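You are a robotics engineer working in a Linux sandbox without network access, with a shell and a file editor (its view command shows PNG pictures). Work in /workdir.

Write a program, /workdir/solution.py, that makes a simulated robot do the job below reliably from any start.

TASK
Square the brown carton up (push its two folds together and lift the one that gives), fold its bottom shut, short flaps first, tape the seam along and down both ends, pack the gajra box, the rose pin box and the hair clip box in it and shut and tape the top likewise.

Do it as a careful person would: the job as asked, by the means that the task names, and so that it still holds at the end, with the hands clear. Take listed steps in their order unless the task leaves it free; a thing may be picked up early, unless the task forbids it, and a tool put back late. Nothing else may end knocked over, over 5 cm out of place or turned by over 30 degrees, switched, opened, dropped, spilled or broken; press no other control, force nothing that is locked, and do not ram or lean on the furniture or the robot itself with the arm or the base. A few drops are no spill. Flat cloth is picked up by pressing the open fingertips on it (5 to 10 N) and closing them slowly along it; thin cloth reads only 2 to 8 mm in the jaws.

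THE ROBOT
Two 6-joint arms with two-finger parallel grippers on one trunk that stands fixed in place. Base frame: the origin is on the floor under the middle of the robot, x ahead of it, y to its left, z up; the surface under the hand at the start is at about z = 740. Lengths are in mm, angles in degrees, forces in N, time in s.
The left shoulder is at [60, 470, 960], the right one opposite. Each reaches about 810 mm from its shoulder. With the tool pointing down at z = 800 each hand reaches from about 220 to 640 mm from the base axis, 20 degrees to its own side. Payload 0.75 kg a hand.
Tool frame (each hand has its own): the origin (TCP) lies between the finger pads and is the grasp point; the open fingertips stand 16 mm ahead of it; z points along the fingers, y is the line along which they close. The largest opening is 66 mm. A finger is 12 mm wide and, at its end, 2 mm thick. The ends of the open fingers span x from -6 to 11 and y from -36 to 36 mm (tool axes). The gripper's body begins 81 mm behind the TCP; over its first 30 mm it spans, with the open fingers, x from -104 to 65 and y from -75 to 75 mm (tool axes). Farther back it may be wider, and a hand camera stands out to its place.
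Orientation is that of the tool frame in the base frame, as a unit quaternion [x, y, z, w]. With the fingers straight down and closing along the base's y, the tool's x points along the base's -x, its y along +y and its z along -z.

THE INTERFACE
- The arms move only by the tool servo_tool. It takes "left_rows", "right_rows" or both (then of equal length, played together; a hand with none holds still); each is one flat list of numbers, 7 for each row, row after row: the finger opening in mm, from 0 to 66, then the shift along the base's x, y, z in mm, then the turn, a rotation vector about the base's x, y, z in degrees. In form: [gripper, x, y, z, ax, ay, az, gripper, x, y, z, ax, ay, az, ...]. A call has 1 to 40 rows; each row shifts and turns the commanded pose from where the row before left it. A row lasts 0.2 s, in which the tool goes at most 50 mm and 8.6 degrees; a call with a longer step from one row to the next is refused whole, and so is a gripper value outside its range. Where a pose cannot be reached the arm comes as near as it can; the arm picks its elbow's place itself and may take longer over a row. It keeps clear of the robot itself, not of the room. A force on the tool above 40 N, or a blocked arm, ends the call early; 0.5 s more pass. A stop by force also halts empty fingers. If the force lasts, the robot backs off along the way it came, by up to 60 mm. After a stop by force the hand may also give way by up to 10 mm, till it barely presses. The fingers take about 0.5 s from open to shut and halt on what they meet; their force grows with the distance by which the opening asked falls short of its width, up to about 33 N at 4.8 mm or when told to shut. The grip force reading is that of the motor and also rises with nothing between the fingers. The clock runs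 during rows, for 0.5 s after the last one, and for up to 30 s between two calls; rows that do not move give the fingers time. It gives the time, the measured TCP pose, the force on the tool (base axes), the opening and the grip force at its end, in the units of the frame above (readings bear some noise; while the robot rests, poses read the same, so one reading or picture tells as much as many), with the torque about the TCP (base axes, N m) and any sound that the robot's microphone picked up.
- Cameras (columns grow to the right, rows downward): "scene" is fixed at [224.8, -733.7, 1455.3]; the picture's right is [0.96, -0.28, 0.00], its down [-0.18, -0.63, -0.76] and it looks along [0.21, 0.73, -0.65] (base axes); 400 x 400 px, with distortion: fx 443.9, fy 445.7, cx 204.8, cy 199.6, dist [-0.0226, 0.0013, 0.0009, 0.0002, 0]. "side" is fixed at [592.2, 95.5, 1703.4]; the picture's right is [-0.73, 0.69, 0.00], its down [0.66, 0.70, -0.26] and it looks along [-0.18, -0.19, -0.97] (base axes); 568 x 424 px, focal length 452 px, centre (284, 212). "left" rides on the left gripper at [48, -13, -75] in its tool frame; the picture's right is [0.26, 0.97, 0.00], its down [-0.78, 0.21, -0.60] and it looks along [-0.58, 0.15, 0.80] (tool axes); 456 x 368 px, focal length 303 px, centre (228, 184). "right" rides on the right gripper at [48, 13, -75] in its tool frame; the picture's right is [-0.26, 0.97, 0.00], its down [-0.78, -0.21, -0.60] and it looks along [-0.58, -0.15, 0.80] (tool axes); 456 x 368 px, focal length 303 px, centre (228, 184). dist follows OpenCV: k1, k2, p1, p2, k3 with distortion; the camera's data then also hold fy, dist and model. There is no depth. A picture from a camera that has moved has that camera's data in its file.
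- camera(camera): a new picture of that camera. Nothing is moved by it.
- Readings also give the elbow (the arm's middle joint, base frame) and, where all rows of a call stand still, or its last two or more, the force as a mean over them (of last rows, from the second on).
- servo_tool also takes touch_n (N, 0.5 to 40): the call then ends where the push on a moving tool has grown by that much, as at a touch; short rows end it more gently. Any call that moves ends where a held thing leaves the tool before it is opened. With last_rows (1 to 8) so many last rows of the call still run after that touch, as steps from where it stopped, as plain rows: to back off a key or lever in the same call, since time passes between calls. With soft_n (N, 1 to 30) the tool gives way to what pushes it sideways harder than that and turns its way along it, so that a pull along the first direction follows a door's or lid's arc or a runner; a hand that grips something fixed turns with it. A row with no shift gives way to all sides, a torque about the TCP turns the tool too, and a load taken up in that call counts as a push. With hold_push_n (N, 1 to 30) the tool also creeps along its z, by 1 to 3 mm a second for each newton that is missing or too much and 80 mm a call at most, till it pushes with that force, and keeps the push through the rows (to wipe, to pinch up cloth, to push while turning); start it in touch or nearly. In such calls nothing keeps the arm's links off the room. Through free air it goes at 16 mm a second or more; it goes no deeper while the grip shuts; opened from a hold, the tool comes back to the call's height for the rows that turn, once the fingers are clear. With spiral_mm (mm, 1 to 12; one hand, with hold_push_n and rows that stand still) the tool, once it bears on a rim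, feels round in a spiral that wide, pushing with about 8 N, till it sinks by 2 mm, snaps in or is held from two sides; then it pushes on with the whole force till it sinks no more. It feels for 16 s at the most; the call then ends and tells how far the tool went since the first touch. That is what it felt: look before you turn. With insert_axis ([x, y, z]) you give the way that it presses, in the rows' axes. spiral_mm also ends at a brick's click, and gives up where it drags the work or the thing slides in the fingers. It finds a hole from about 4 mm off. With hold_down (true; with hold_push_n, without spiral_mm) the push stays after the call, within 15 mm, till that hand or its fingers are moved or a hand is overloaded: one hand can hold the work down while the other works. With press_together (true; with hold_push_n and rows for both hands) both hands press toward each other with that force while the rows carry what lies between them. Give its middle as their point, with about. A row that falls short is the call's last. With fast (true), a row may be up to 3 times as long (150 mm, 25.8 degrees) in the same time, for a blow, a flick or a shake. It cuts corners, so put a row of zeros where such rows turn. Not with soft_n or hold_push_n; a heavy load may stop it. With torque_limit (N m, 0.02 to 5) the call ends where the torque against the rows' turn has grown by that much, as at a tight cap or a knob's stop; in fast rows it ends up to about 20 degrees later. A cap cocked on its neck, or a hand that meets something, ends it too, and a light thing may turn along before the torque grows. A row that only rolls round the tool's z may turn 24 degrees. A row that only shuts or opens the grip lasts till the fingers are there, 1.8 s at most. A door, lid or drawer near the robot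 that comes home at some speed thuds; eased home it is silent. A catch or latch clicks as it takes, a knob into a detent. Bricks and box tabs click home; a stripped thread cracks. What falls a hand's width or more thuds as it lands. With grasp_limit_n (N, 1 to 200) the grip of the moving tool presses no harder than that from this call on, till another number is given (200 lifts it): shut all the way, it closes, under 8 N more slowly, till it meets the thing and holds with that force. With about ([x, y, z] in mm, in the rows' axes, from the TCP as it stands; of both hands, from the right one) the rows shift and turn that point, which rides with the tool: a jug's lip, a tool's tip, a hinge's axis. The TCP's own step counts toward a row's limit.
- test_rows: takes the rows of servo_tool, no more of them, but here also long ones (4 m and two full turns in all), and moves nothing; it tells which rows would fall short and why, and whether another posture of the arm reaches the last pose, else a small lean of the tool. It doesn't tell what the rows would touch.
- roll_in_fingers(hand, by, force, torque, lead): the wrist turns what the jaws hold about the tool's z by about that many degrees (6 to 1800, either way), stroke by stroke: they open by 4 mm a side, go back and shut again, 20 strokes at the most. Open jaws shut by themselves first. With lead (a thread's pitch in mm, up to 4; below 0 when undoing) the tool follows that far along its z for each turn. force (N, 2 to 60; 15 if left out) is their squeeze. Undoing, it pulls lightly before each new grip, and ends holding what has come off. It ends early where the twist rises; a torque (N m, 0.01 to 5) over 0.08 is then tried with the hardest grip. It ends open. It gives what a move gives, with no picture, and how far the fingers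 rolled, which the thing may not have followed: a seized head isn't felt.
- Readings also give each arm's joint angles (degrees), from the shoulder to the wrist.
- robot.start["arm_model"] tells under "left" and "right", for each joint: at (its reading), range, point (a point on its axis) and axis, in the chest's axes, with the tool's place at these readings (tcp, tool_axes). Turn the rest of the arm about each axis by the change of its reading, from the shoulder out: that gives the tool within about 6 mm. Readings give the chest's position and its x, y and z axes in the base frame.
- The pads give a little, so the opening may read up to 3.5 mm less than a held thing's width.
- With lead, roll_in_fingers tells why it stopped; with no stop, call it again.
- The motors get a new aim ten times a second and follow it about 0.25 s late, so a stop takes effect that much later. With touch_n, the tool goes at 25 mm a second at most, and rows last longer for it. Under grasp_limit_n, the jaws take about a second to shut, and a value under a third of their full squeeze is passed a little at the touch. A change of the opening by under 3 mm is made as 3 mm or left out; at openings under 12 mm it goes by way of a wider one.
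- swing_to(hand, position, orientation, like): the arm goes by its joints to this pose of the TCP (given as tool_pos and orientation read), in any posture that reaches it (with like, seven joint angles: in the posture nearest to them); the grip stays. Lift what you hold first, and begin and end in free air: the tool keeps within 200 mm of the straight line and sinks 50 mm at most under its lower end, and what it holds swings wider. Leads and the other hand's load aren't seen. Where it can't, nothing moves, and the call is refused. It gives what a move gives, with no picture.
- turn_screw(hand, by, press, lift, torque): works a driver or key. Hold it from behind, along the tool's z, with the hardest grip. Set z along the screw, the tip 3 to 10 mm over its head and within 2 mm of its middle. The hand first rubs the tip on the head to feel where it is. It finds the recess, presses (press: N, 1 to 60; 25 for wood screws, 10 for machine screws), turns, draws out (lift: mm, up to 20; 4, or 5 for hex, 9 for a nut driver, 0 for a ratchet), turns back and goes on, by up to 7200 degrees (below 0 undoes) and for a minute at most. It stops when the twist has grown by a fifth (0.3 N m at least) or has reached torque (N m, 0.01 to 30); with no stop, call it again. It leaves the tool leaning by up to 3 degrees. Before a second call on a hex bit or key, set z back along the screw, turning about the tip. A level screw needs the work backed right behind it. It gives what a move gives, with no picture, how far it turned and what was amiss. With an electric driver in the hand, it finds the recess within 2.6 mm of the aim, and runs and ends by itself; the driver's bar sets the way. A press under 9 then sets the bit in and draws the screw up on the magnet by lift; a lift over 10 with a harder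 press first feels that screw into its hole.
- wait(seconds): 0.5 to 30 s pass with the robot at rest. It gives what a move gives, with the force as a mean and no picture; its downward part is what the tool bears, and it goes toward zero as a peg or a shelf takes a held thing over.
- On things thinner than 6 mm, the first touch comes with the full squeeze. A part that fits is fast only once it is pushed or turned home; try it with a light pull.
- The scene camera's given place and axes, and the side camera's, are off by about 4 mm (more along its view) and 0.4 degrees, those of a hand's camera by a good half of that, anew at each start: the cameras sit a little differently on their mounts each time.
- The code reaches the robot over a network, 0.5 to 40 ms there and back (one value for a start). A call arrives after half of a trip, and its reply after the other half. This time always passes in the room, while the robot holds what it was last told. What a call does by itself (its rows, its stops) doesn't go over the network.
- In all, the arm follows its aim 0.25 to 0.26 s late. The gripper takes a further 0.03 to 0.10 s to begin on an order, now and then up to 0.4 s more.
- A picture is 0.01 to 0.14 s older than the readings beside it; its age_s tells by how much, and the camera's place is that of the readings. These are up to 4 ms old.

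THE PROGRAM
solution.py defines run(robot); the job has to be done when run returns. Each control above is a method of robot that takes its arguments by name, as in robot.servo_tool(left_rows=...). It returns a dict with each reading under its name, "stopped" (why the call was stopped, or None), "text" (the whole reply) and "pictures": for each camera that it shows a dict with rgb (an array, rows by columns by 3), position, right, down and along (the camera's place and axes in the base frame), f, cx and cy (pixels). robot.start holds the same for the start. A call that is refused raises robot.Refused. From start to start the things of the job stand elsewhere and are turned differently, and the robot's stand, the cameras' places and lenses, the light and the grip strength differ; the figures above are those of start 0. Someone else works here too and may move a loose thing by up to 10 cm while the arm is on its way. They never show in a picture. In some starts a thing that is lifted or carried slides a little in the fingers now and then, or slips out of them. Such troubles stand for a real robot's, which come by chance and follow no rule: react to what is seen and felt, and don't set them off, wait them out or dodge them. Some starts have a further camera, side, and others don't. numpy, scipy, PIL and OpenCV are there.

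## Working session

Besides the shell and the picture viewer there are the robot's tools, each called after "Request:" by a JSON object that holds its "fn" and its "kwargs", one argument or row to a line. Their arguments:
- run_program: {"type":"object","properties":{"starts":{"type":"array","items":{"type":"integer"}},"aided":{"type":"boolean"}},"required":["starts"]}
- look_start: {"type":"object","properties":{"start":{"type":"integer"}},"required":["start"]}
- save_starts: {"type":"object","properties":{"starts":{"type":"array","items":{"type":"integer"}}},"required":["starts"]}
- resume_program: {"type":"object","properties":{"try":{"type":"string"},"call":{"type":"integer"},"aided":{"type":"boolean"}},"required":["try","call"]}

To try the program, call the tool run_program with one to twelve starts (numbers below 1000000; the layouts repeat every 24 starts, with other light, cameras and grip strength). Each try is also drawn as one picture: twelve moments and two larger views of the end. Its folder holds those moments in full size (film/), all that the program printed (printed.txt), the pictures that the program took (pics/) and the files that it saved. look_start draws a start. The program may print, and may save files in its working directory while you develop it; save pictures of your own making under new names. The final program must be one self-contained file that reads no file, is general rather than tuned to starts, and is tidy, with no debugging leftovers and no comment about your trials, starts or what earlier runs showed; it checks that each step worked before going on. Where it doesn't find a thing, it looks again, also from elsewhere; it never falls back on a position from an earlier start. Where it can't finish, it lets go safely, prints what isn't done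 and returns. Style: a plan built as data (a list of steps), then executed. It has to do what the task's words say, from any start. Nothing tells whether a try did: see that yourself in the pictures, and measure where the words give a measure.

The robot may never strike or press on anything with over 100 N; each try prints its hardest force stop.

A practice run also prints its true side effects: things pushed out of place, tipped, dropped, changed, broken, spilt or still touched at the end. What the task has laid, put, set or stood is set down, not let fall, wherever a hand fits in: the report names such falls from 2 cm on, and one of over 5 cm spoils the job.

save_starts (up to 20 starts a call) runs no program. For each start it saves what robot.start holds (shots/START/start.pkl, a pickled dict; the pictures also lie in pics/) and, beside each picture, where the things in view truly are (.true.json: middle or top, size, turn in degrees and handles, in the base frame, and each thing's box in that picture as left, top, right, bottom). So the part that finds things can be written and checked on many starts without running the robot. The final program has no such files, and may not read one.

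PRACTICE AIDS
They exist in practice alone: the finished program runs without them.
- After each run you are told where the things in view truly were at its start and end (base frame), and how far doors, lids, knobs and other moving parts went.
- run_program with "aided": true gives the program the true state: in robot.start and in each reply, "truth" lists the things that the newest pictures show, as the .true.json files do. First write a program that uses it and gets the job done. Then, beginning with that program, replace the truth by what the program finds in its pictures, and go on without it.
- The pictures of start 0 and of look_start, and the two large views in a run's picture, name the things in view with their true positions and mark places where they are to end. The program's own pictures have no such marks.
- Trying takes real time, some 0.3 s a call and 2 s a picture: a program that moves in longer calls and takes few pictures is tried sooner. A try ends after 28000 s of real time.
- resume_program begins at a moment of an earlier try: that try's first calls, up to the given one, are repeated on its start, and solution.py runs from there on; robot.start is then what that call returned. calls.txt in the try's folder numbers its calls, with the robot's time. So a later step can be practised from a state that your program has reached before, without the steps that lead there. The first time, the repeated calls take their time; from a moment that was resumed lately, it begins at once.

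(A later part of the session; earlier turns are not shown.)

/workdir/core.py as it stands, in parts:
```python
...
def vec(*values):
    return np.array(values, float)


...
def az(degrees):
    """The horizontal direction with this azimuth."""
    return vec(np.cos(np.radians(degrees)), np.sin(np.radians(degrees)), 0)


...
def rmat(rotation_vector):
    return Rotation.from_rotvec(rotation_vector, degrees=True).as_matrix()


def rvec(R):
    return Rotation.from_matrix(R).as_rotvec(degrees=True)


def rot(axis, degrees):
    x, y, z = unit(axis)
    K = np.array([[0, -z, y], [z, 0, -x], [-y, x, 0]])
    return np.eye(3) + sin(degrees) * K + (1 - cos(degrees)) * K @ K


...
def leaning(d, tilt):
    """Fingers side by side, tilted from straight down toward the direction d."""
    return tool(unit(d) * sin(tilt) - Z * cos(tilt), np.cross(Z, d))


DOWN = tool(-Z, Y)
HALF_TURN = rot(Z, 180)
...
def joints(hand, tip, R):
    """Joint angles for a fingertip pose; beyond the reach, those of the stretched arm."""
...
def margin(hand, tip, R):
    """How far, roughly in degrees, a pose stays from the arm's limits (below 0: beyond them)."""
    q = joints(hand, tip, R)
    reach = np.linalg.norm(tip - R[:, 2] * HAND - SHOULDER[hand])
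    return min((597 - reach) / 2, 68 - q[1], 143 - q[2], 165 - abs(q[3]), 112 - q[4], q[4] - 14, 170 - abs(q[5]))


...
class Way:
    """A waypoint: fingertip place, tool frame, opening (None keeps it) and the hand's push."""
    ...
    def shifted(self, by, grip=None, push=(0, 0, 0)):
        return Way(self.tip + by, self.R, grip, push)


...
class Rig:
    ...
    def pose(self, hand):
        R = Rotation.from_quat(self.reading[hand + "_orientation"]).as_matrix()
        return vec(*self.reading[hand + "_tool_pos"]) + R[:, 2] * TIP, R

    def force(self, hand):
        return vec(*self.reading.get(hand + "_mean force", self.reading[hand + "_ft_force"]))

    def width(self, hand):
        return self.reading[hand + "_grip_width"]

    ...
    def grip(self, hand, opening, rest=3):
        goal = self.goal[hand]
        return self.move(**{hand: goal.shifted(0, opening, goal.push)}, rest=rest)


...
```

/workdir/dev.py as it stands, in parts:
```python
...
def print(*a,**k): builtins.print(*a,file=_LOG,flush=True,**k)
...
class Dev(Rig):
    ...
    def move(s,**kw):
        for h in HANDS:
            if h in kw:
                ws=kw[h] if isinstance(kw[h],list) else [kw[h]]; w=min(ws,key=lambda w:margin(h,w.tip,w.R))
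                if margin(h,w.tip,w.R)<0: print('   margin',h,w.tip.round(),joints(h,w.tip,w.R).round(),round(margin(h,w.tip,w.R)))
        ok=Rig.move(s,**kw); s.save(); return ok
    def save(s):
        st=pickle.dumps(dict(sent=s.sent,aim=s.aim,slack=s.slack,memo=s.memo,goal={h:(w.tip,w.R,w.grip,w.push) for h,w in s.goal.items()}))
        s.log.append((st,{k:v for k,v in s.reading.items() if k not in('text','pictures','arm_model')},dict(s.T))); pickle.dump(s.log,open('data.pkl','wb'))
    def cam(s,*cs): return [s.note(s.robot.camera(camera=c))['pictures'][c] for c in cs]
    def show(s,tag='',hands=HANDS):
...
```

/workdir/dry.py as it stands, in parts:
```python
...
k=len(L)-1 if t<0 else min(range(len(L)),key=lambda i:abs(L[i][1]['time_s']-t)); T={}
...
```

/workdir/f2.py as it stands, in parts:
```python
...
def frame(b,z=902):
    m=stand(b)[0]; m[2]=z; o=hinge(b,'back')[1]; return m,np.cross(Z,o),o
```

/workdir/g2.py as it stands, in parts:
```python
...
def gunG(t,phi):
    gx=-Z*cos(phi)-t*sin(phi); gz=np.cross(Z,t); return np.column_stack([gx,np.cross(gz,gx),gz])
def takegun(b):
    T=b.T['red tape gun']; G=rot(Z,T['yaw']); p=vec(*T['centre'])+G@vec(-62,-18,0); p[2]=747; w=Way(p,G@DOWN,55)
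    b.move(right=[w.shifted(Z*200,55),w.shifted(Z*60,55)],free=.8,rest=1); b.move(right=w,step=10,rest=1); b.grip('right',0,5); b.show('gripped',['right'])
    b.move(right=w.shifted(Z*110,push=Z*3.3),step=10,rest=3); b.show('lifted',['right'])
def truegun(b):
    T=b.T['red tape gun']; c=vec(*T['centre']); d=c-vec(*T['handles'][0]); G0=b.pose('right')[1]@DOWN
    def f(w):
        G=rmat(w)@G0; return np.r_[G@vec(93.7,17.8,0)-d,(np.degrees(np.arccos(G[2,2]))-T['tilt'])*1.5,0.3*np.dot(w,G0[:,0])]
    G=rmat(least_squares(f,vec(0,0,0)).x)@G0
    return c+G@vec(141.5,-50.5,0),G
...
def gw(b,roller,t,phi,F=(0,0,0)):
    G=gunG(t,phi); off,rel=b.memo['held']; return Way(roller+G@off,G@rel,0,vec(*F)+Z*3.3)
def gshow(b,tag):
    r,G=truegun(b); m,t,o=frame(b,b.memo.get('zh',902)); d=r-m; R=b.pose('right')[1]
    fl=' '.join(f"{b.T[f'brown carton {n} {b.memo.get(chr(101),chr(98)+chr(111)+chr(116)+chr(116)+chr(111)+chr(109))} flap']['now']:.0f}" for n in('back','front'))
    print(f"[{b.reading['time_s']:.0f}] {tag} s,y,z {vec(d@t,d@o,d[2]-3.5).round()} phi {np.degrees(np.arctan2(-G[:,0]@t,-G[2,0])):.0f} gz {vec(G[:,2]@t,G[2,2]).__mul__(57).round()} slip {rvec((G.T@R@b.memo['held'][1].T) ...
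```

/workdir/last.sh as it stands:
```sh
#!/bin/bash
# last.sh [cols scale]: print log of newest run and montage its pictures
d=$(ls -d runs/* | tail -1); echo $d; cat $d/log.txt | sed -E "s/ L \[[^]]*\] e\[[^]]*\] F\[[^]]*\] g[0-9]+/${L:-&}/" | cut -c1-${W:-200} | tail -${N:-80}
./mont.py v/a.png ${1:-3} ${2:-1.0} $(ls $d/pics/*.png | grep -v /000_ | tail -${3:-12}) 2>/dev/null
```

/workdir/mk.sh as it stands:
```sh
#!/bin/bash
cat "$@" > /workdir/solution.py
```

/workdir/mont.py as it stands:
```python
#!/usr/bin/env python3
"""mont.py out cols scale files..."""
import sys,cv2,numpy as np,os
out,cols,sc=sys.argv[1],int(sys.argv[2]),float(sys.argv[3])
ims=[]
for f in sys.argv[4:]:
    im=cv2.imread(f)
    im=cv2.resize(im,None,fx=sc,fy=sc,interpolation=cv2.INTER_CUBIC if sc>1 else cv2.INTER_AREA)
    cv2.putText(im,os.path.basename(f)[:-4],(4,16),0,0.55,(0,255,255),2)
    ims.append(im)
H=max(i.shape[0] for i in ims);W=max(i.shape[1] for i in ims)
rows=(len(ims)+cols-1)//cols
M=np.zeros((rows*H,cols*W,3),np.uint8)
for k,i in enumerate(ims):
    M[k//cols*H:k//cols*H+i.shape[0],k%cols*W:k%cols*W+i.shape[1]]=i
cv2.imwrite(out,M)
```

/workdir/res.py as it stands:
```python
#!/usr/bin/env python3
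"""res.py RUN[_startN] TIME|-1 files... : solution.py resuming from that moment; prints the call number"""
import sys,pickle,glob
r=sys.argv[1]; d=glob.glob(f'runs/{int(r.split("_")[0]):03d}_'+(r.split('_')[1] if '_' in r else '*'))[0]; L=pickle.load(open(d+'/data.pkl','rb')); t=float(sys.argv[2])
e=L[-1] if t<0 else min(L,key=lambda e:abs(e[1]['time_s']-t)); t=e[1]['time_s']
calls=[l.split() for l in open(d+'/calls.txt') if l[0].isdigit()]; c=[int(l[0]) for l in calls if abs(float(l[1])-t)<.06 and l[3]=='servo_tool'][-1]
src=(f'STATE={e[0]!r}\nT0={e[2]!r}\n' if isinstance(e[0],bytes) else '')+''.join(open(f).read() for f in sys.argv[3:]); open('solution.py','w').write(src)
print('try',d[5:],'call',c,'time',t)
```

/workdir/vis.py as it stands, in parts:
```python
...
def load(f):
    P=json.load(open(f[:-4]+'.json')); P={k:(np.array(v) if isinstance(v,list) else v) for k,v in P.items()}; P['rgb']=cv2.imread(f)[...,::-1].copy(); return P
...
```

View /workdir/v/a.png

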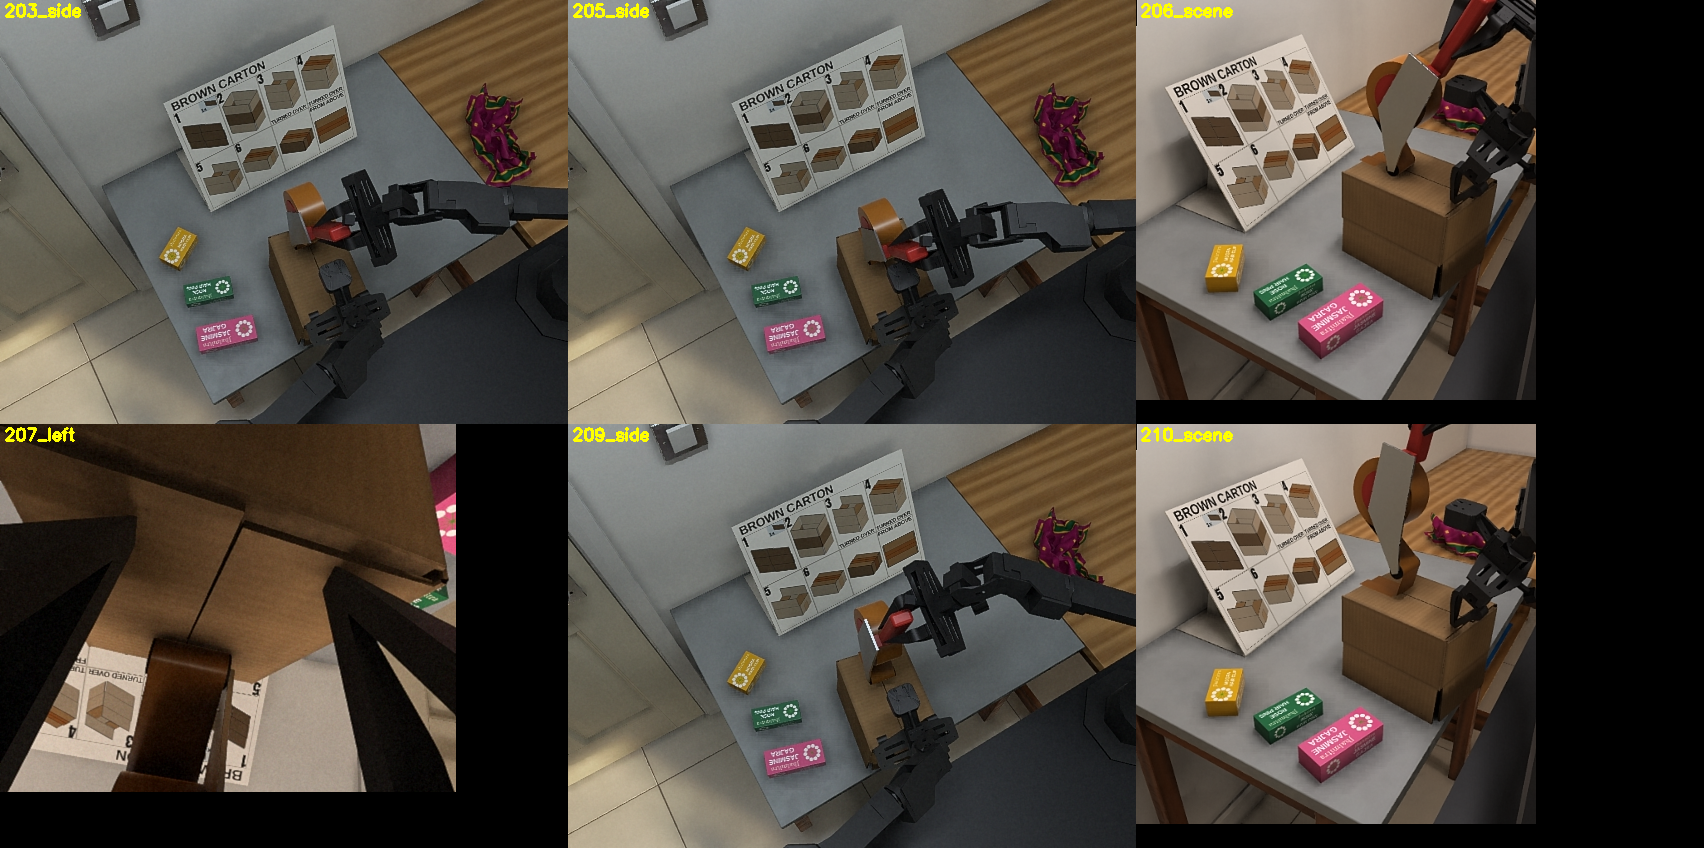

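```bash
cd /workdir; cat > crop.py <<'E'
#!/usr/bin/env python3
"""crop.py scale  file:x0,y0,x1,y1 ... -> v/b.png (files relative to newest run's pics)"""
import sys,glob,os; from PIL import Image
d=sorted(glob.glob('runs/*'))[-1]+'/pics/'; k=float(sys.argv[1]); ims=[]
for a in sys.argv[2:]:
    f,b=a.split(':'); f=f if os.path.exists(f) else glob.glob(d+f+'*.png')[0]; im=Image.open(f).convert('RGB').crop(tuple(map(int,b.split(',')))); ims.append(im.resize((int(im.width*k),int(im.height*k)),Image.LANCZOS))
o=Image.new('RGB',(sum(i.width for i in ims),max(i.height for i in ims))); x=0
for i in ims: o.paste(i,(x,0)); x+=i.width
o.save('v/b.png')
E
chmod +x crop.py; ./crop.py 4 206:195,110,345,230 210:195,110,345,230 209:260,190,360,310
```

```text
(no output)
```

View /workdir/v/b.png

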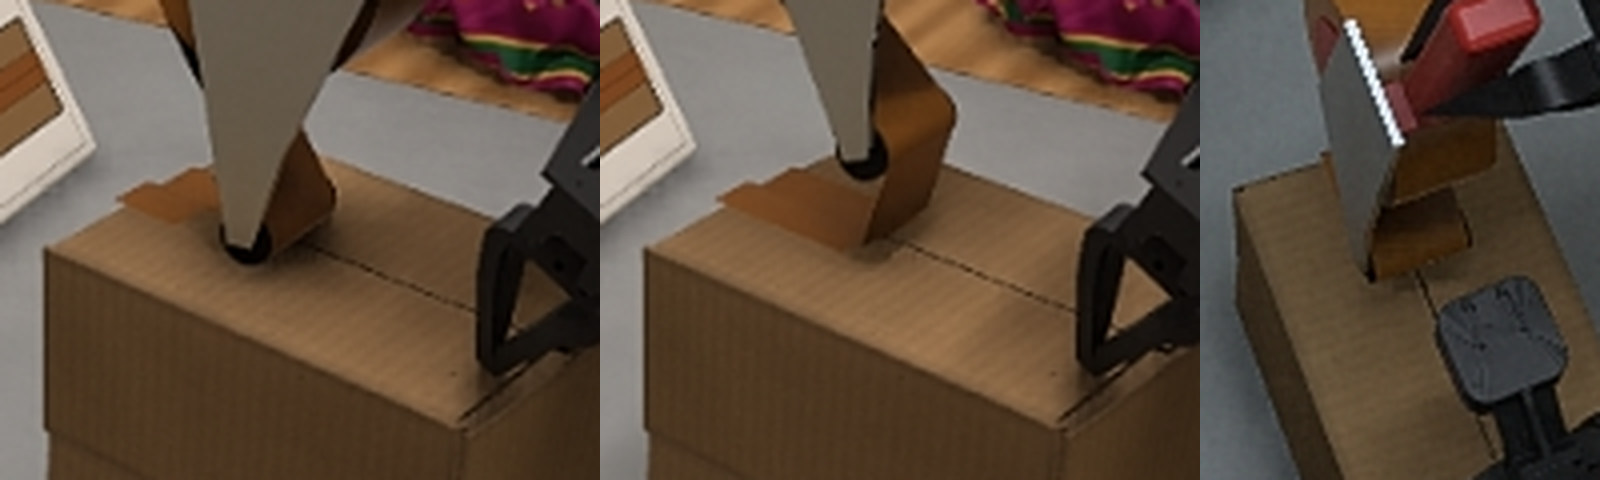

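```bash
cd /workdir; ls runs/047_start12 runs/047_start12/film; python3 -c "
from PIL import Image
print(Image.open('runs/047_start12/film.png').size, Image.open('runs/047_start12/film/'+sorted(__import__('os').listdir('runs/047_start12/film'))[-1]).size)"; ./mont.py v/a.png 2 1.0 $(ls runs/047_start12/film/*.png | tail -1) $(ls runs/049_start12/film/*.png | tail -1)
```

```text
runs/047_start12:
calls.txt
data.pkl
film
film.png
log.txt
pics
printed.txt
solution.py

runs/047_start12/film:
00_377s.png
01_377s.png
02_398s.png
03_398s.png
04_398s.png
05_398s.png
06_407s.png
07_407s.png
08_407s.png
09_407s.png
10_407s.png
11_407s.png
(1280, 1000) (640, 400)
```

View /workdir/runs/047_start12/film.png

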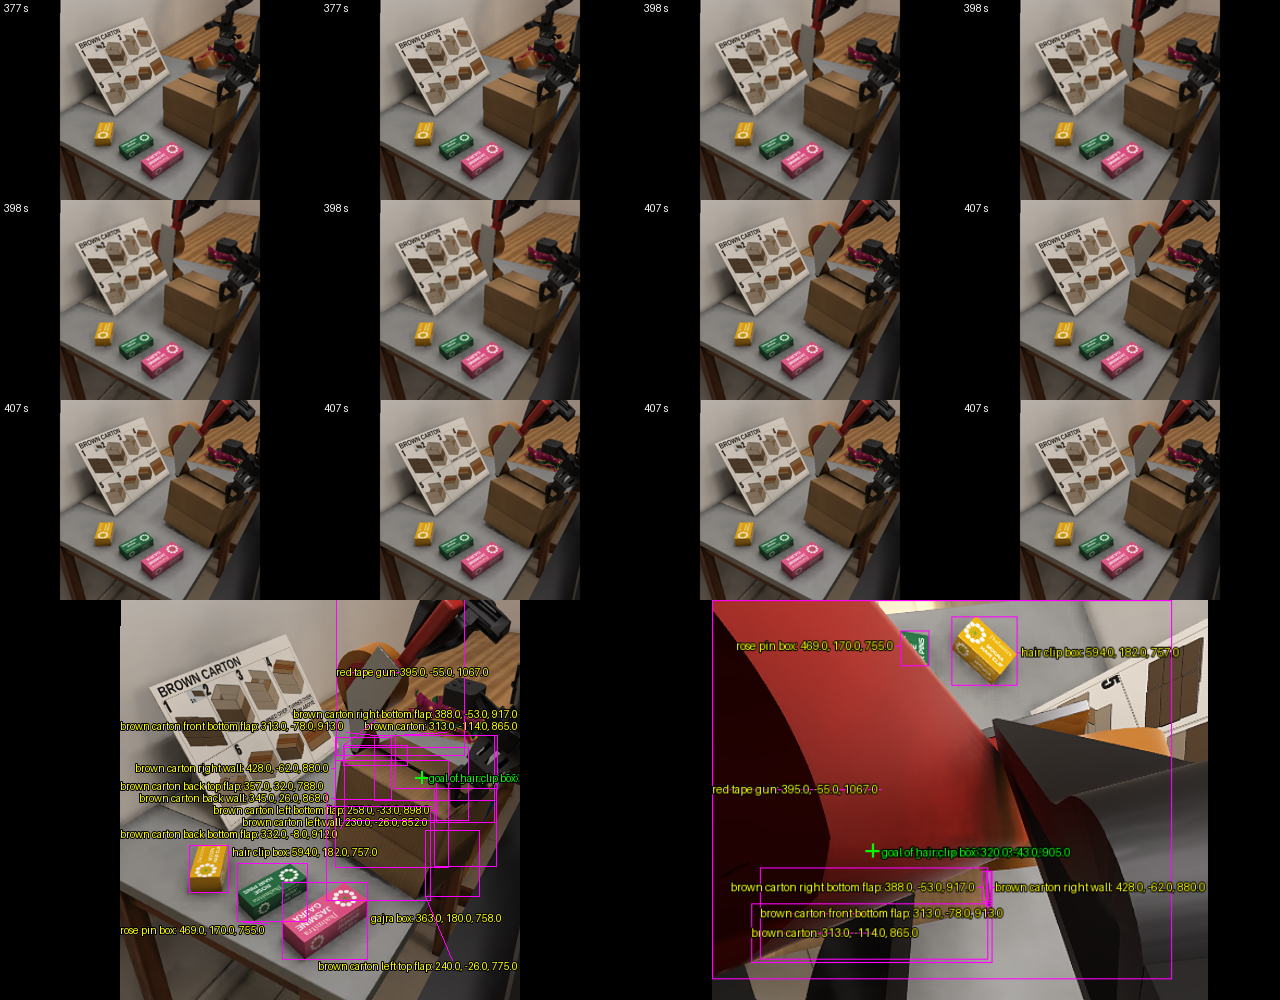

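```bash
cd /workdir; cat > sc4.py <<'E'
exec(open('core.py').read()); exec(open('g2.py').read())
rel=rmat([0,-42.5,0])@DOWN; off=vec(-213.6,34,-12.5)
t=az(170);c=vec(347,-36,905)
for phi in(-10,-20,-30,-40,-50):
  for s in(-116,-160):
    G=gunG(t,phi); p=c+t*s-Z*45+G@off; print(phi,s,round(margin('right',p,G@rel)),joints('right',p,G@rel).round())
E
python3 sc4.py
```

```text
-10 -116 4 [ 28.  40.  39.  42.  77. 132.]
-10 -160 -12 [ 26.  52.  18.  42.  85. 136.]
-20 -116 -13 [ 25.  54.  18.  48.  89. 141.]
-20 -160 -31 [ 22.  55.  18.  48.  90. 139.]
-30 -116 -30 [ 22.  58.  18.  54.  92. 144.]
-30 -160 -48 [ 20.  59.  18.  54.  93. 142.]
-40 -116 -44 [ 20.  62.  18.  59.  96. 147.]
-40 -160 -63 [ 18.  63.  18.  59.  97. 145.]
-50 -116 -57 [ 18.  67.  18.  65.  99. 150.]
-50 -160 -76 [ 16.  67.  18.  65. 100. 149.]
```

```bash
cd /workdir; cat >> g2.py <<'E'
def gunflat(b,c,G,gx,z,pitch,g):
    p=c+G@vec(gx,-18,0); p[2]=z; return Way(p,G@rot(Y,-pitch)@DOWN,g)
def inhand(b,tag):
    r,G=truegun(b); p,R=b.pose('right'); q=G.T@(p-r)+vec(141.5,-50.5,769); print(f"   {tag}: tip gx,gy,z {q.round()} rel {rvec(G.T@R@DOWN).round()} w {b.width('right'):.1f} roller z {r[2]:.0f} F {b.force('right').round()}"); b.memo['held']=(G.T@(p-r),G.T@R)
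def putgun(b,c,G):
    off,rel=b.memo['held']; r=c+G@vec(141.5,-50.5,0); r[2]=769; w=Way(r+G@off,G@rel,0,Z*3.3)
    b.move(right=[w.shifted(Z*120,0,Z*3.3),w.shifted(Z*40,0,Z*3.3)],step=25,turn=5,free=.8,rest=1); b.move(right=w.shifted(-Z*2),step=8,rest=2); b.grip('right',50); b.move(right=w.shifted(-w.R[:,2]*40+Z*50,50),step=15,rest=1); b.cam('side')
    T=b.T['red tape gun']; print('   put',T['centre'],T['yaw'],T['tilt'])
E
cat > e24.py <<'E'
def run(robot):
    b=Dev(robot); T=b.T['red tape gun']; c0=vec(*T['centre']); G0=rot(Z,T['yaw'])
    b.move(left=Way(vec(330,260,980),DOWN),free=1)
    for gx,z,pitch in((-42,743,0),(-42,760,0),(-34,744,25),(-34,757,32)):
        T=b.T['red tape gun']; c=vec(*T['centre']); G=rot(Z,T['yaw']); w=gunflat(b,c,G,gx,z,pitch,50); up=-w.R[:,2]; print('variant',gx,z,pitch)
        b.move(right=[w.shifted(Z*150+up*40,50),w.shifted(up*65,50)],free=.8,rest=1); b.move(right=w,step=10,rest=1); b.grip('right',0,5); inhand(b,'grip')
        if not b.move(right=w.shifted(Z*170,push=Z*3.3),step=12,rest=3): return
        inhand(b,'lifted'); t=az(150)
        for r,phi in((vec(450,-200,900),0),(vec(430,-100,860),-30),(vec(300,-30,860),50)):
            if not b.move(right=gw(b,r,t,phi),step=25,turn=5,rest=2): return
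        b.cam('side'); inhand(b,'upright'); b.move(right=gw(b,vec(450,-200,900),t,0),step=25,turn=5)
        putgun(b,c0,G0)
E
./mk.sh core.py dev.py f2.py g2.py e24.py
```

```text
(no output)
```

Request:
{"fn": "run_program", "kwargs": {
  "starts": [12],
  "aided": true
}}

```text
start 12: the program ran to its end; ended at 25 s after 8 calls; force stops 0; side effects: tape gun is still touched; picture: runs/050_start12/film.png
truly, at the start (base frame, mm): brown carton middle [443.0, -66.0, 742.0], turned -90.0 degrees; gajra box middle [363.0, 180.0, 758.0], turned 73.0 degrees; brown carton inside top [403.0, -66.0, 813.0], turned -90.0 degrees; rose pin box middle [469.0, 170.0, 755.0], turned 72.0 degrees; hair clip box middle [594.0, 182.0, 757.0], turned -57.0 degrees; brown carton back bottom flap middle [362.0, -206.0, 751.0], turned to 0.0 degrees (shut 90.0, open 0.0); brown carton front bottom flap middle [362.0, -66.0, 742.0], turned to 0.0 degrees (shut 90.0, open 0.0); brown carton left bottom flap middle [366.0, -36.0, 748.0], turned to 0.0 degrees (shut 90.0, open 0.0); brown carton back wall middle [443.0, -206.0, 751.0], turned to 178.0 degrees (shut 90.0, open 0.0); brown carton left wall middle [443.0, -36.0, 748.0], turned to 2.0 degrees (shut 90.0, open 0.0); brown carton back top flap middle [524.0, -206.0, 751.0], turned to 0.0 degrees (shut 90.0, open 0.0); brown carton front top flap middle [524.0, -66.0, 742.0], turned to 0.0 degrees (shut 90.0, open 0.0); brown carton left top flap middle [520.0, -36.0, 748.0], turned to 0.0 degrees (shut 90.0, open 0.0); red tape gun middle [462.0, -437.0, 769.0], turned 2.0 degrees
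truly, at the end (base frame, mm): brown carton middle [443.0, -66.0, 742.0], turned -90.0 degrees; gajra box middle [363.0, 180.0, 758.0], turned 73.0 degrees; brown carton inside top [403.0, -66.0, 813.0], turned -90.0 degrees; rose pin box middle [469.0, 170.0, 755.0], turned 72.0 degrees; hair clip box middle [594.0, 182.0, 757.0], turned -57.0 degrees; red tape gun middle [343.0, -41.0, 971.0], turned -29.0 degrees; brown carton left bottom flap middle [366.0, -36.0, 748.0], turned to 0.0 degrees (shut 90.0, open 0.0); brown carton front bottom flap middle [362.0, -66.0, 742.0], turned to 0.0 degrees (shut 90.0, open 0.0); brown carton left wall middle [443.0, -36.0, 748.0], turned to 2.0 degrees (shut 90.0, open 0.0); brown carton back bottom flap middle [362.0, -206.0, 751.0], turned to 0.0 degrees (shut 90.0, open 0.0); brown carton left top flap middle [520.0, -36.0, 748.0], turned to 0.0 degrees (shut 90.0, open 0.0); brown carton front top flap middle [524.0, -66.0, 742.0], turned to 0.0 degrees (shut 90.0, open 0.0); brown carton back wall middle [443.0, -206.0, 751.0], turned to 178.0 degrees (shut 90.0, open 0.0); brown carton back top flap middle [524.0, -206.0, 751.0], turned to 0.0 degrees (shut 90.0, open 0.0)
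truly, parts that move: brown carton back bottom flap turns from 90 (shut) to 0 (open) degrees: 0 at the start, 0 to 0 on the way, 0 at the end; brown carton front bottom flap turns from 90 (shut) to 0 (open) degrees: 0 at the start, 0 to 0 on the way, 0 at the end; brown carton left bottom flap turns from 90 (shut) to 0 (open) degrees: 0 at the start, 0 to 0 on the way, 0 at the end; brown carton back wall turns from 90 (shut) to 0 (open) degrees: 178 at the start, 178 to 178 on the way, 178 at the end; brown carton left wall turns from 90 (shut) to 0 (open) degrees: 2 at the start, 2 to 2 on the way, 2 at the end; brown carton back top flap turns from 90 (shut) to 0 (open) degrees: 0 at the start, 0 to 0 on the way, 0 at the end; brown carton front top flap turns from 90 (shut) to 0 (open) degrees: 0 at the start, 0 to 0 on the way, 0 at the end; brown carton left top flap turns from 90 (shut) to 0 (open) degrees: 0 at the start, 0 to 0 on the way, 0 at the end
```

```bash
cd /workdir; ./last.sh 4 .7 8
```

```text
runs/050_start12
variant -42 743 0
   grip: tip gx,gy,z [-43. -19. 742.] rel [-0. -0. -1.] w 20.6 roller z 769 F [ 1. -0.  0.]
   lifted: tip gx,gy,z [-42. -17. 741.] rel [-2. -6. -1.] w 20.3 roller z 913 F [ 1. -0. -6.]
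   SHORT right row 11 (row 11: joint 4 at its end (1 is at the shoulder); short by 26.0 mm and 5.0 degrees)
```

```bash
cd /workdir; sed -i 's/((-42,743,0),(-42,760,0),(-34,744,25),(-34,757,32))/((-36,744,25),(-36,744,35),(-32,755,32),(-44,744,30))/' e24.py; ./mk.sh core.py dev.py f2.py g2.py e24.py
```

```text
(no output)
```

Request:
{"fn": "run_program", "kwargs": {
  "starts": [12],
  "aided": true
}}

```text
start 12: the program ran to its end; ended at 25 s after 8 calls; force stops 0; side effects: tape gun is still touched; picture: runs/051_start12/film.png
truly, at the start (base frame, mm): brown carton middle [443.0, -66.0, 742.0], turned -90.0 degrees; gajra box middle [363.0, 180.0, 758.0], turned 73.0 degrees; brown carton inside top [403.0, -66.0, 813.0], turned -90.0 degrees; rose pin box middle [469.0, 170.0, 755.0], turned 72.0 degrees; hair clip box middle [594.0, 182.0, 757.0], turned -57.0 degrees; brown carton back bottom flap middle [362.0, -206.0, 751.0], turned to 0.0 degrees (shut 90.0, open 0.0); brown carton front bottom flap middle [362.0, -66.0, 742.0], turned to 0.0 degrees (shut 90.0, open 0.0); brown carton left bottom flap middle [366.0, -36.0, 748.0], turned to 0.0 degrees (shut 90.0, open 0.0); brown carton back wall middle [443.0, -206.0, 751.0], turned to 178.0 degrees (shut 90.0, open 0.0); brown carton left wall middle [443.0, -36.0, 748.0], turned to 2.0 degrees (shut 90.0, open 0.0); brown carton back top flap middle [524.0, -206.0, 751.0], turned to 0.0 degrees (shut 90.0, open 0.0); brown carton front top flap middle [524.0, -66.0, 742.0], turned to 0.0 degrees (shut 90.0, open 0.0); brown carton left top flap middle [520.0, -36.0, 748.0], turned to 0.0 degrees (shut 90.0, open 0.0); red tape gun middle [462.0, -437.0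, 769.0], turned 2.0 degrees
truly, at the end (base frame, mm): brown carton middle [443.0, -66.0, 742.0], turned -90.0 degrees; gajra box middle [363.0, 180.0, 758.0], turned 73.0 degrees; brown carton inside top [403.0, -66.0, 813.0], turned -90.0 degrees; rose pin box middle [469.0, 170.0, 755.0], turned 72.0 degrees; hair clip box middle [594.0, 182.0, 757.0], turned -57.0 degrees; red tape gun middle [376.0, -73.0, 953.0], turned -54.0 degrees; brown carton left bottom flap middle [366.0, -36.0, 748.0], turned to 0.0 degrees (shut 90.0, open 0.0); brown carton front bottom flap middle [362.0, -66.0, 742.0], turned to 0.0 degrees (shut 90.0, open 0.0); brown carton left wall middle [443.0, -36.0, 748.0], turned to 2.0 degrees (shut 90.0, open 0.0); brown carton back bottom flap middle [362.0, -206.0, 751.0], turned to 0.0 degrees (shut 90.0, open 0.0); brown carton left top flap middle [520.0, -36.0, 748.0], turned to 0.0 degrees (shut 90.0, open 0.0); brown carton back wall middle [443.0, -206.0, 751.0], turned to 178.0 degrees (shut 90.0, open 0.0); brown carton front top flap middle [524.0, -66.0, 742.0], turned to 0.0 degrees (shut 90.0, open 0.0); brown carton back top flap middle [524.0, -206.0, 751.0], turned to 0.0 degrees (shut 90.0, open 0.0); carton leaflet middle [742.0, -136.0, 873.0], turned -90.0 degrees
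truly, parts that move: brown carton back bottom flap turns from 90 (shut) to 0 (open) degrees: 0 at the start, 0 to 0 on the way, 0 at the end; brown carton front bottom flap turns from 90 (shut) to 0 (open) degrees: 0 at the start, 0 to 0 on the way, 0 at the end; brown carton left bottom flap turns from 90 (shut) to 0 (open) degrees: 0 at the start, 0 to 0 on the way, 0 at the end; brown carton back wall turns from 90 (shut) to 0 (open) degrees: 178 at the start, 178 to 178 on the way, 178 at the end; brown carton left wall turns from 90 (shut) to 0 (open) degrees: 2 at the start, 2 to 2 on the way, 2 at the end; brown carton back top flap turns from 90 (shut) to 0 (open) degrees: 0 at the start, 0 to 0 on the way, 0 at the end; brown carton front top flap turns from 90 (shut) to 0 (open) degrees: 0 at the start, 0 to 0 on the way, 0 at the end; brown carton left top flap turns from 90 (shut) to 0 (open) degrees: 0 at the start, 0 to 0 on the way, 0 at the end
```

```bash
cd /workdir; ./last.sh 4 .7 8
```

```text
runs/051_start12
variant -36 744 25
   margin right [ 399. -457.  803.] [  2.   6. 142.  -1.   7.   1.] -7
   margin right [ 427. -456.  744.] [   2.   21.  137. -179.    3.  179.] -14
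   margin right [ 427. -456.  744.] [   2.   21.  137. -179.    3.  179.] -14
   grip: tip gx,gy,z [-44. -26. 747.] rel [  1. -25.   2.] w 22.0 roller z 769 F [-12.   4.  22.]
   lifted: tip gx,gy,z [-42. -21. 748.] rel [ -0. -37.   1.] w 21.5 roller z 885 F [ 0. -0. -6.]
   SHORT right row 9 (row 9: joint 6 at its end (1 is at the shoulder); short by 25.0 mm and 5.0 degrees)
```

```bash
cd /workdir
cat > e25.py <<'E'
def run(robot):
    b=Dev(robot)
    if robot.start['stopped']: return
    b.cam('side'); m,t,o=frame(b); top=m+Z*3.5
    def W(s,z,phi,F=(0,0,0)): return gw(b,top+t*s+Z*(z+5),t,phi,F)
    g=b.goal['left']; R=leaning(-o,55); p=top+o*55+t*10
    b.move(left=[g.shifted(Z*45+t*10),Way(p+Z*50+o*90+t*60,R,50),Way(p+Z*25+o*10,R,50)],step=20,rest=1,free=.7); gshow(b,'left off')
    b.move(left=Way(p,R,50,-Z*12),step=6,rest=2); gshow(b,'side hold'); b.show('',['left']); b.cam('scene')
    b.move(right=[W(20,10,35,-Z*5),W(80,10,45,-Z*4)],rest=1,step=5,turn=3); gshow(b,'top'); b.cam('scene')
    b.move(right=[W(103,10,55,-Z*3),W(113,4,65,-Z*2-t*2),W(115,-8,75,-t*3)],rest=1,step=3,turn=3); gshow(b,'edge'); b.cam('scene')
    b.move(right=[W(113,-55,80,-t*4)],rest=1,step=4,turn=3); gshow(b,'down'); b.cam('scene','side')
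    for phi in(60,45,30):
        b.move(right=[W(113+(45-phi)*.3*(phi<45),-55,phi,-t*3)],rest=1,step=4,turn=3); gshow(b,'tilt'); print([l for l in b.reading['text'].split('\n') if 'sound' in l or 'hear' in l])
    b.cam('scene')
    b.move(right=[W(160,-55,30),W(160,40,30)],rest=1,step=8); gshow(b,'away'); b.cam('scene','side')
E
./res.py 49 407 core.py dev.py f2.py g2.py e25.py; ./dry.py 49 407
```

```text
try 049_start12 call 157 time 407.0
   margin right [ 236.   -4. 1115.] [  78.   -5.  101.  -37.   37. -177.] -7
call 5 right [ 222.  -12. 1110.] [  80.   -4.  102.  -40.   38. -175.]
dry ok 19 calls
```

```bash
cd /workdir; cat > sc4.py <<'E'
exec(open('core.py').read()); exec(open('g2.py').read())
for pitch,off in((42.4,vec(-213.6,34,-12.5)),(30,vec(-193,33,-24)),(6,vec(-183,33,-27))):
  rel=rmat([0,-pitch,0])@DOWN
  for a,c in((170,vec(347,-36,905)),(150,vec(340,-25,905)),(190,vec(380,0,905))):
    t=az(a); print('pitch',pitch,'t',a)
    qs=[]
    for s,z,phi in [(-116,-45,-30),(-116,5,-10),(-80,12,15),(-30,12,25),(20,12,30),(80,12,35),(110,8,50),(116,-50,55),(116,-50,85)]:
        G=gunG(t,phi); p=c+t*s+Z*z+G@off; q=joints('right',p,G@rel); qs.append(f"{q[3]:.0f},{q[4]:.0f},{q[5]:.0f}({margin('right',p,G@rel):.0f})")
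    print('  ',' '.join(qs))
E
python3 sc4.py
```

```text
pitch 42.4 t 170
   54,92,143(-29) 41,88,142(-7) 21,49,132(35) -2,37,151(19) -25,36,174(-4) -46,43,-164(6) -70,56,-145(25) -81,59,-130(34) -95,82,-125(29)
pitch 42.4 t 150
   53,68,138(25) 34,60,145(25) -8,45,170(-0) -34,48,-167(3) -45,56,-157(13) -52,66,-152(18) -64,77,-152(18) -69,77,-144(26) -86,91,-159(-2)
pitch 42.4 t 190
   55,100,134(-97) 47,94,128(-64) 34,70,114(7) 31,47,107(33) 23,36,113(22) 1,27,136(13) -69,27,-158(12) -104,33,-121(9) -120,78,-101(5)
pitch 30 t 170
   62,80,140(-6) 54,65,123(14) 47,35,107(21) 30,18,118(4) -18,13,166(-1) -64,22,-147(8) -90,41,-127(27) -104,48,-110(24) -112,74,-114(29)
pitch 30 t 150
   71,53,120(39) 53,41,127(27) -0,21,163(7) -47,26,-154(12) -61,36,-141(22) -67,47,-136(33) -76,61,-137(33) -83,63,-129(35) -95,78,-143(12)
pitch 30 t 190
   64,90,132(-75) 57,85,125(-46) 53,60,97(20) 58,42,81(28) 61,31,75(17) 60,18,75(4) -142,10,-89(-4) -154,30,-78(4) -145,77,-93(0)
pitch 6 t 170
   96,61,100(22) 95,54,84(39) 107,43,47(29) 123,36,23(22) 142,30,3(16) 172,27,-28(-7) -159,37,-66(6) -159,52,-67(6) -152,71,-95(13)
pitch 6 t 150
   119,49,75(35) 118,37,63(23) 149,23,12(9) -170,23,-34(-5) -145,28,-60(14) -127,35,-80(21) -119,45,-98(31) -125,53,-93(39) -124,63,-118(23)
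pitch 6 t 190
   84,74,124(-43) 80,72,113(-21) 89,62,66(33) 98,57,43(43) 105,53,30(35) 115,48,16(21) 136,45,-18(9) 149,57,-39(2) 166,81,-83(-2)
```

```bash
cd /workdir; python3 -c "
import pickle;d=pickle.load(open('shots/12/start.pkl','rb'))
print([j['range'] for j in d['arm_model']['right']['joints']] if 'joints' in d['arm_model']['right'] else d['arm_model']['right'])" | cut -c1-600
cat > sc5.py <<'E'
exec(open('core.py').read()); exec(open('g2.py').read())
full=[(-140,-45,-30),(-116,5,-10),(-80,12,15),(-30,12,25),(20,12,30),(80,12,35),(110,8,55),(116,-50,75),(116,-50,40)]
fin=[(-95,40,25),(-80,12,25),(-30,12,25),(20,12,30),(80,12,35),(110,8,55),(116,-50,75),(116,-50,40)]
top=[(-95,40,25),(-80,12,25),(-30,12,25),(20,12,25),(80,12,25),(150,12,25),(150,20,-20)]
def sc(path,t,c,off,rel):
    out=99
    for zt in(905,841):
        q0=None
        for s,z,phi in path:
            G=gunG(t,phi); p=c+t*s+Z*(z+zt)+G@off; q=joints('right',p,G@rel); out=min(out,margin('right',p,G@rel))
            if q0 is not None and abs(q-q0).max()>120: return -99
            q0=q
    return out
for name,path in(('full',full),('fin',fin),('top',top)):
 for pitch,off in((43,vec(-195,34,-24)),(30,vec(-193,33,-24)),(6,vec(-183,33,-27))):
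  for flip in(0,1):
    rel=rmat([0,-pitch,0])@DOWN@(HALF_TURN if flip else np.eye(3)); res=[]
    for a in range(70,240,10):
        res.append(max((sc(path,az(a),vec(x,y,0),off,rel),a,x,y) for x in(340,380,420) for y in(-120,-80,-40,0,40)))
    print(name,pitch,flip,' '.join(f"{a}:{m:.0f}({x},{y})" for m,a,x,y in res if m>3))
E
python3 sc5.py
```

```text
{'at': [50.9, 11.08, 0.0, 81.98, 0.1, 88.29, 50.59], 'range': [[-175.0, 175.0], [-104.0, 70.0], [0.0, 0.0], [2.0, 178.0], [-175.0, 175.0], [-105.0, 126.0], [-175.0, 175.0]], 'point': [[60.0, -470.0, -48.1], [60.0, -470.0, 0.0], [60.0, -470.0, 0.0], [133.2, -379.9, 283.0], [259.2, -224.9, 272.3], [322.1, -147.4, 266.9], [320.4, -149.2, 162.2]], 'axis': [[0.0, 0.0, 1.0], [-0.7761, 0.6306, 0.0], [0.0, 0.0, 0.0], [-0.7761, 0.6306, 0.0], [0.6297, 0.775, -0.0534], [-0.776, 0.6307, 0.0018], [-0.0163, -0.0172, -0.9997]], 'slides': [False, False, False, False, False, False, False], 'tcp': [318.9, -150.
full 43 0 
full 43 1 140:12(420,-120) 150:14(340,-80)
full 30 0 
full 30 1 
full 6 0 
full 6 1 
fin 43 0 
fin 43 1 140:12(420,-120) 150:14(340,-80) 160:15(420,0) 170:14(340,40) 180:8(340,40)
fin 30 0 130:7(420,-120) 140:7(340,-80)
fin 30 1 130:7(420,-120) 140:7(340,-80)
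fin 6 0 120:9(380,-120) 130:11(340,-80) 140:5(340,0) 190:8(420,40)
fin 6 1 120:9(380,-120) 130:11(340,-80) 140:5(340,0)
top 43 0 120:6(340,-120) 130:9(340,-80) 180:9(420,0) 190:13(420,-80) 200:17(380,-40) 210:14(340,0) 220:5(340,-40)
top 43 1 120:6(340,-120) 130:12(420,-120) 140:17(420,-80) 150:17(380,0) 160:18(380,40) 170:15(380,40) 180:11(340,40) 190:13(420,-80) 200:17(380,-40) 210:14(340,0) 220:5(340,-40)
top 30 0 110:8(340,-120) 120:10(340,-80) 190:12(420,-40) 200:17(380,0) 210:13(340,0) 220:12(340,-40)
top 30 1 110:8(340,-120) 120:10(340,-80) 190:12(420,-40) 200:17(380,0) 210:13(340,0) 220:12(340,-40)
top 6 0 90:5(340,-120) 100:19(380,-120) 110:23(380,-80) 120:23(340,-40) 130:16(340,0) 140:5(340,40) 170:8(420,-80) 180:19(420,0) 190:20(380,40) 200:15(340,40) 210:11(420,-120) 220:11(340,-40)
top 6 1 90:5(340,-120) 100:19(380,-120) 110:18(340,-80) 120:15(340,-40) 130:13(340,40) 190:6(420,40) 200:11(420,-40) 210:11(380,-40) 220:11(340,-40)
```

```bash
cd /workdir
cat > e25.py <<'E'
def snd(b): print('   ',[ (k,v) for k,v in b.reading.items() if not k.startswith(('left','right','chest','truth','pict','text','time','stopped'))])
def run(robot):
    b=Dev(robot)
    if robot.start['stopped']: return
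    b.cam('side'); m,t,o=frame(b); top=m+Z*3.5
    def W(s,z,phi,F=(0,0,0)): return gw(b,top+t*s+Z*(z+5),t,phi,F)
    g=b.goal['left']; R=leaning(-o,55); p=top+o*55+t*10
    b.move(left=[g.shifted(Z*45+t*10),Way(p+Z*50+o*90+t*60,R,50),Way(p+Z*25+o*10,R,50)],step=20,rest=1,free=.7); gshow(b,'left off')
    b.move(left=Way(p,R,50,-Z*12),step=6,rest=2); gshow(b,'side hold'); b.show('',['left'])
    b.move(right=[W(20,10,30,-Z*5)],rest=1,step=5,turn=3); gshow(b,'top'); b.cam('scene')
    for phi in(10,-5,-20,-35):
        ok=b.move(right=[W(20,12,phi,-Z*3)],rest=1,step=5,turn=3); gshow(b,'tilt'); snd(b); b.cam('scene')
        if not ok: break
    b.move(right=[W(55,25,-20)],rest=1,step=6); gshow(b,'away'); snd(b); b.cam('scene')
    b.move(right=[W(55,110,0)],rest=1,step=8); gshow(b,'up'); snd(b); b.cam('scene')
E
./res.py 49 407 core.py dev.py f2.py g2.py e25.py; ./dry.py 49 407
```

```text
try 049_start12 call 157 time 407.0
   margin right [ 253.   -7. 1122.] [ 73.  -5.  98. -24.  37. 173.] -3
dry ok 17 calls
```

Request:
{"fn": "resume_program", "kwargs": {
  "try": "049_start12",
  "call": 157,
  "aided": true
}}

```text
start 12: the program ran to its end; ended at 439 s after 17 calls; force stops 0; side effects: carton back bottom is still touched; tape gun is still touched; picture: runs/052_start12/film.png
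truly, at the start (base frame, mm): brown carton middle [443.0, -66.0, 742.0], turned -90.0 degrees; gajra box middle [363.0, 180.0, 758.0], turned 73.0 degrees; brown carton inside top [403.0, -66.0, 813.0], turned -90.0 degrees; rose pin box middle [469.0, 170.0, 755.0], turned 72.0 degrees; hair clip box middle [594.0, 182.0, 757.0], turned -57.0 degrees; brown carton back bottom flap middle [362.0, -206.0, 751.0], turned to 0.0 degrees (shut 90.0, open 0.0); brown carton front bottom flap middle [362.0, -66.0, 742.0], turned to 0.0 degrees (shut 90.0, open 0.0); brown carton left bottom flap middle [366.0, -36.0, 748.0], turned to 0.0 degrees (shut 90.0, open 0.0); brown carton back wall middle [443.0, -206.0, 751.0], turned to 178.0 degrees (shut 90.0, open 0.0); brown carton left wall middle [443.0, -36.0, 748.0], turned to 2.0 degrees (shut 90.0, open 0.0); brown carton back top flap middle [524.0, -206.0, 751.0], turned to 0.0 degrees (shut 90.0, open 0.0); brown carton front top flap middle [524.0, -66.0, 742.0], turned to 0.0 degrees (shut 90.0, open 0.0); brown carton left top flap middle [520.0, -36.0, 748.0], turned to 0.0 degrees (shut 90.0, open 0.0); red tape gun middle [462.0, -437.0, 769.0], turned 2.0 degrees
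truly, at the end (base frame, mm): brown carton middle [332.0, -102.0, 856.0], turned -10.0 degrees; gajra box middle [363.0, 180.0, 758.0], turned 73.0 degrees; brown carton inside top [344.0, -31.0, 896.0], turned -10.0 degrees; rose pin box middle [469.0, 170.0, 755.0], turned 72.0 degrees; hair clip box middle [594.0, 182.0, 757.0], turned -57.0 degrees; brown carton back bottom flap middle [356.0, 3.0, 902.0], turned to 90.3 degrees (shut 90.0, open 0.0); brown carton back wall middle [362.0, 39.0, 856.0], turned to 92.4 degrees (shut 90.0, open 0.0); brown carton left bottom flap middle [282.0, -21.0, 898.0], turned to 90.0 degrees (shut 90.0, open 0.0); red tape gun middle [346.0, -35.0, 1159.0], turned -54.0 degrees; brown carton front bottom flap middle [338.0, -67.0, 903.0], turned to 89.3 degrees (shut 90.0, open 0.0); brown carton right bottom flap middle [413.0, -42.0, 898.0], turned to 90.0 degrees (shut 90.0, open 0.0); brown carton left wall middle [247.0, -14.0, 856.0], turned to 87.6 degrees (shut 90.0, open 0.0); brown carton back top flap middle [362.0, 38.0, 775.0], turned to 0.6 degrees (shut 90.0, open 0.0); brown carton left top flap middle [246.0, -14.0, 779.0], turned to -1.2 degrees (shut 90.0, open 0.0); carton leaflet middle [742.0, -136.0, 873.0], turned -90.0 degrees
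truly, parts that move: brown carton back bottom flap turns from 90 (shut) to 0 (open) degrees: 0 at the start, 0 to 90.3 on the way, 90.3 at the end; brown carton front bottom flap turns from 90 (shut) to 0 (open) degrees: 0 at the start, 0 to 89.9 on the way, 89.3 at the end; brown carton left bottom flap turns from 90 (shut) to 0 (open) degrees: 0 at the start, 0 to 90 on the way, 90 at the end; brown carton back wall turns from 90 (shut) to 0 (open) degrees: 178 at the start, 92.4 to 178 on the way, 92.4 at the end; brown carton left wall turns from 90 (shut) to 0 (open) degrees: 2 at the start, 2 to 87.6 on the way, 87.6 at the end; brown carton back top flap turns from 90 (shut) to 0 (open) degrees: 0 at the start, -3.1 to 0.6 on the way, 0.6 at the end; brown carton front top flap turns from 90 (shut) to 0 (open) degrees: 0 at the start, 0 to 0 on the way, 0 at the end; brown carton left top flap turns from 90 (shut) to 0 (open) degrees: 0 at the start, -1.2 to 0 on the way, -1.2 at the end
```

```bash
cd /workdir; ./last.sh 4 .7 8; ./crop.py 2 $(ls $(ls -d runs/* | tail -1)/pics/*scene.png | grep -v /000 | tail -7| sed 's/$/:190,80,345,230/' | sed -n '1p;3,7p')
```

```text
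runs/052_start12
[413] left off s,y,z [-25.  -3.  17.] phi 27 gz [-2.  1.] slip [-3.  1.  2.] F [1. 2. 0.] FL [-2.  3.  0.] flaps 84 85 m [347. -32.] 170 
[415] side hold s,y,z [-25.  -2.  17.] phi 27 gz [-2.  1.] slip [-3.  1.  2.] F [ 1.  2. -0.] FL [-1.  2. 24.] flaps 90 85 m [347. -33.] 170 
[415] : L[345 20 916] e[-1 1 11] F[-1 2 24] g50 BB=90 FB=85 LB=90 LW=88 RB=90 root[332, -103, 856] -10/90
   margin right [ 253.   -7. 1122.] [ 73.  -5.  98. -24.  37. 173.] -3
[418] top s,y,z [15. -1. 14.] phi 32 gz [-2.  1.] slip [-2.  2.  3.] F [ 2.  3. -2.] FL [-1.  1. 24.] flaps 90 87 m [347. -33.] 170 
[422] tilt s,y,z [ 12. -10.  15.] phi 12 gz [-2.  1.] slip [-3.  1.  2.] F [-2. -4. -3.] FL [-2.  2. 24.] flaps 90 86 m [347. -32.] 170 
    []
[425] tilt s,y,z [11. -5. 14.] phi -3 gz [1. 0.] slip [-0.  0.  2.] F [-3. -2. -4.] FL [-2.  2. 23.] flaps 90 87 m [347. -32.] 170 
    []
[428] tilt s,y,z [ 12. -10.  12.] phi -19 gz [-2.  0.] slip [-2. -1.  1.] F [-5. -2. -3.] FL [-1.  2. 23.] flaps 90 89 m [347. -32.] 170 
    []
[431] tilt s,y,z [ 13. -10.  12.] phi -35 gz [-0.  1.] slip [-0. -1.  1.] F [-5. -3. -3.] FL [-2.  2. 24.] flaps 90 89 m [347. -32.] 170 
    [('heard', 'rip')]
[435] away s,y,z [52. -9. 24.] phi -20 gz [-2.  0.] slip [-2. -1.  1.] F [ 4.  3. -2.] FL [-2.  2. 24.] flaps 90 89 m [347. -32.] 170 
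    []
[439] up s,y,z [ 50.  -6. 112.] phi 0 gz [-1.  1.] slip [-2. -0.  1.] F [ 0.  0. -6.] FL [-2.  1. 23.] flaps 90 89 m [347. -32.] 170 
    [('heard', 'snap')]
```

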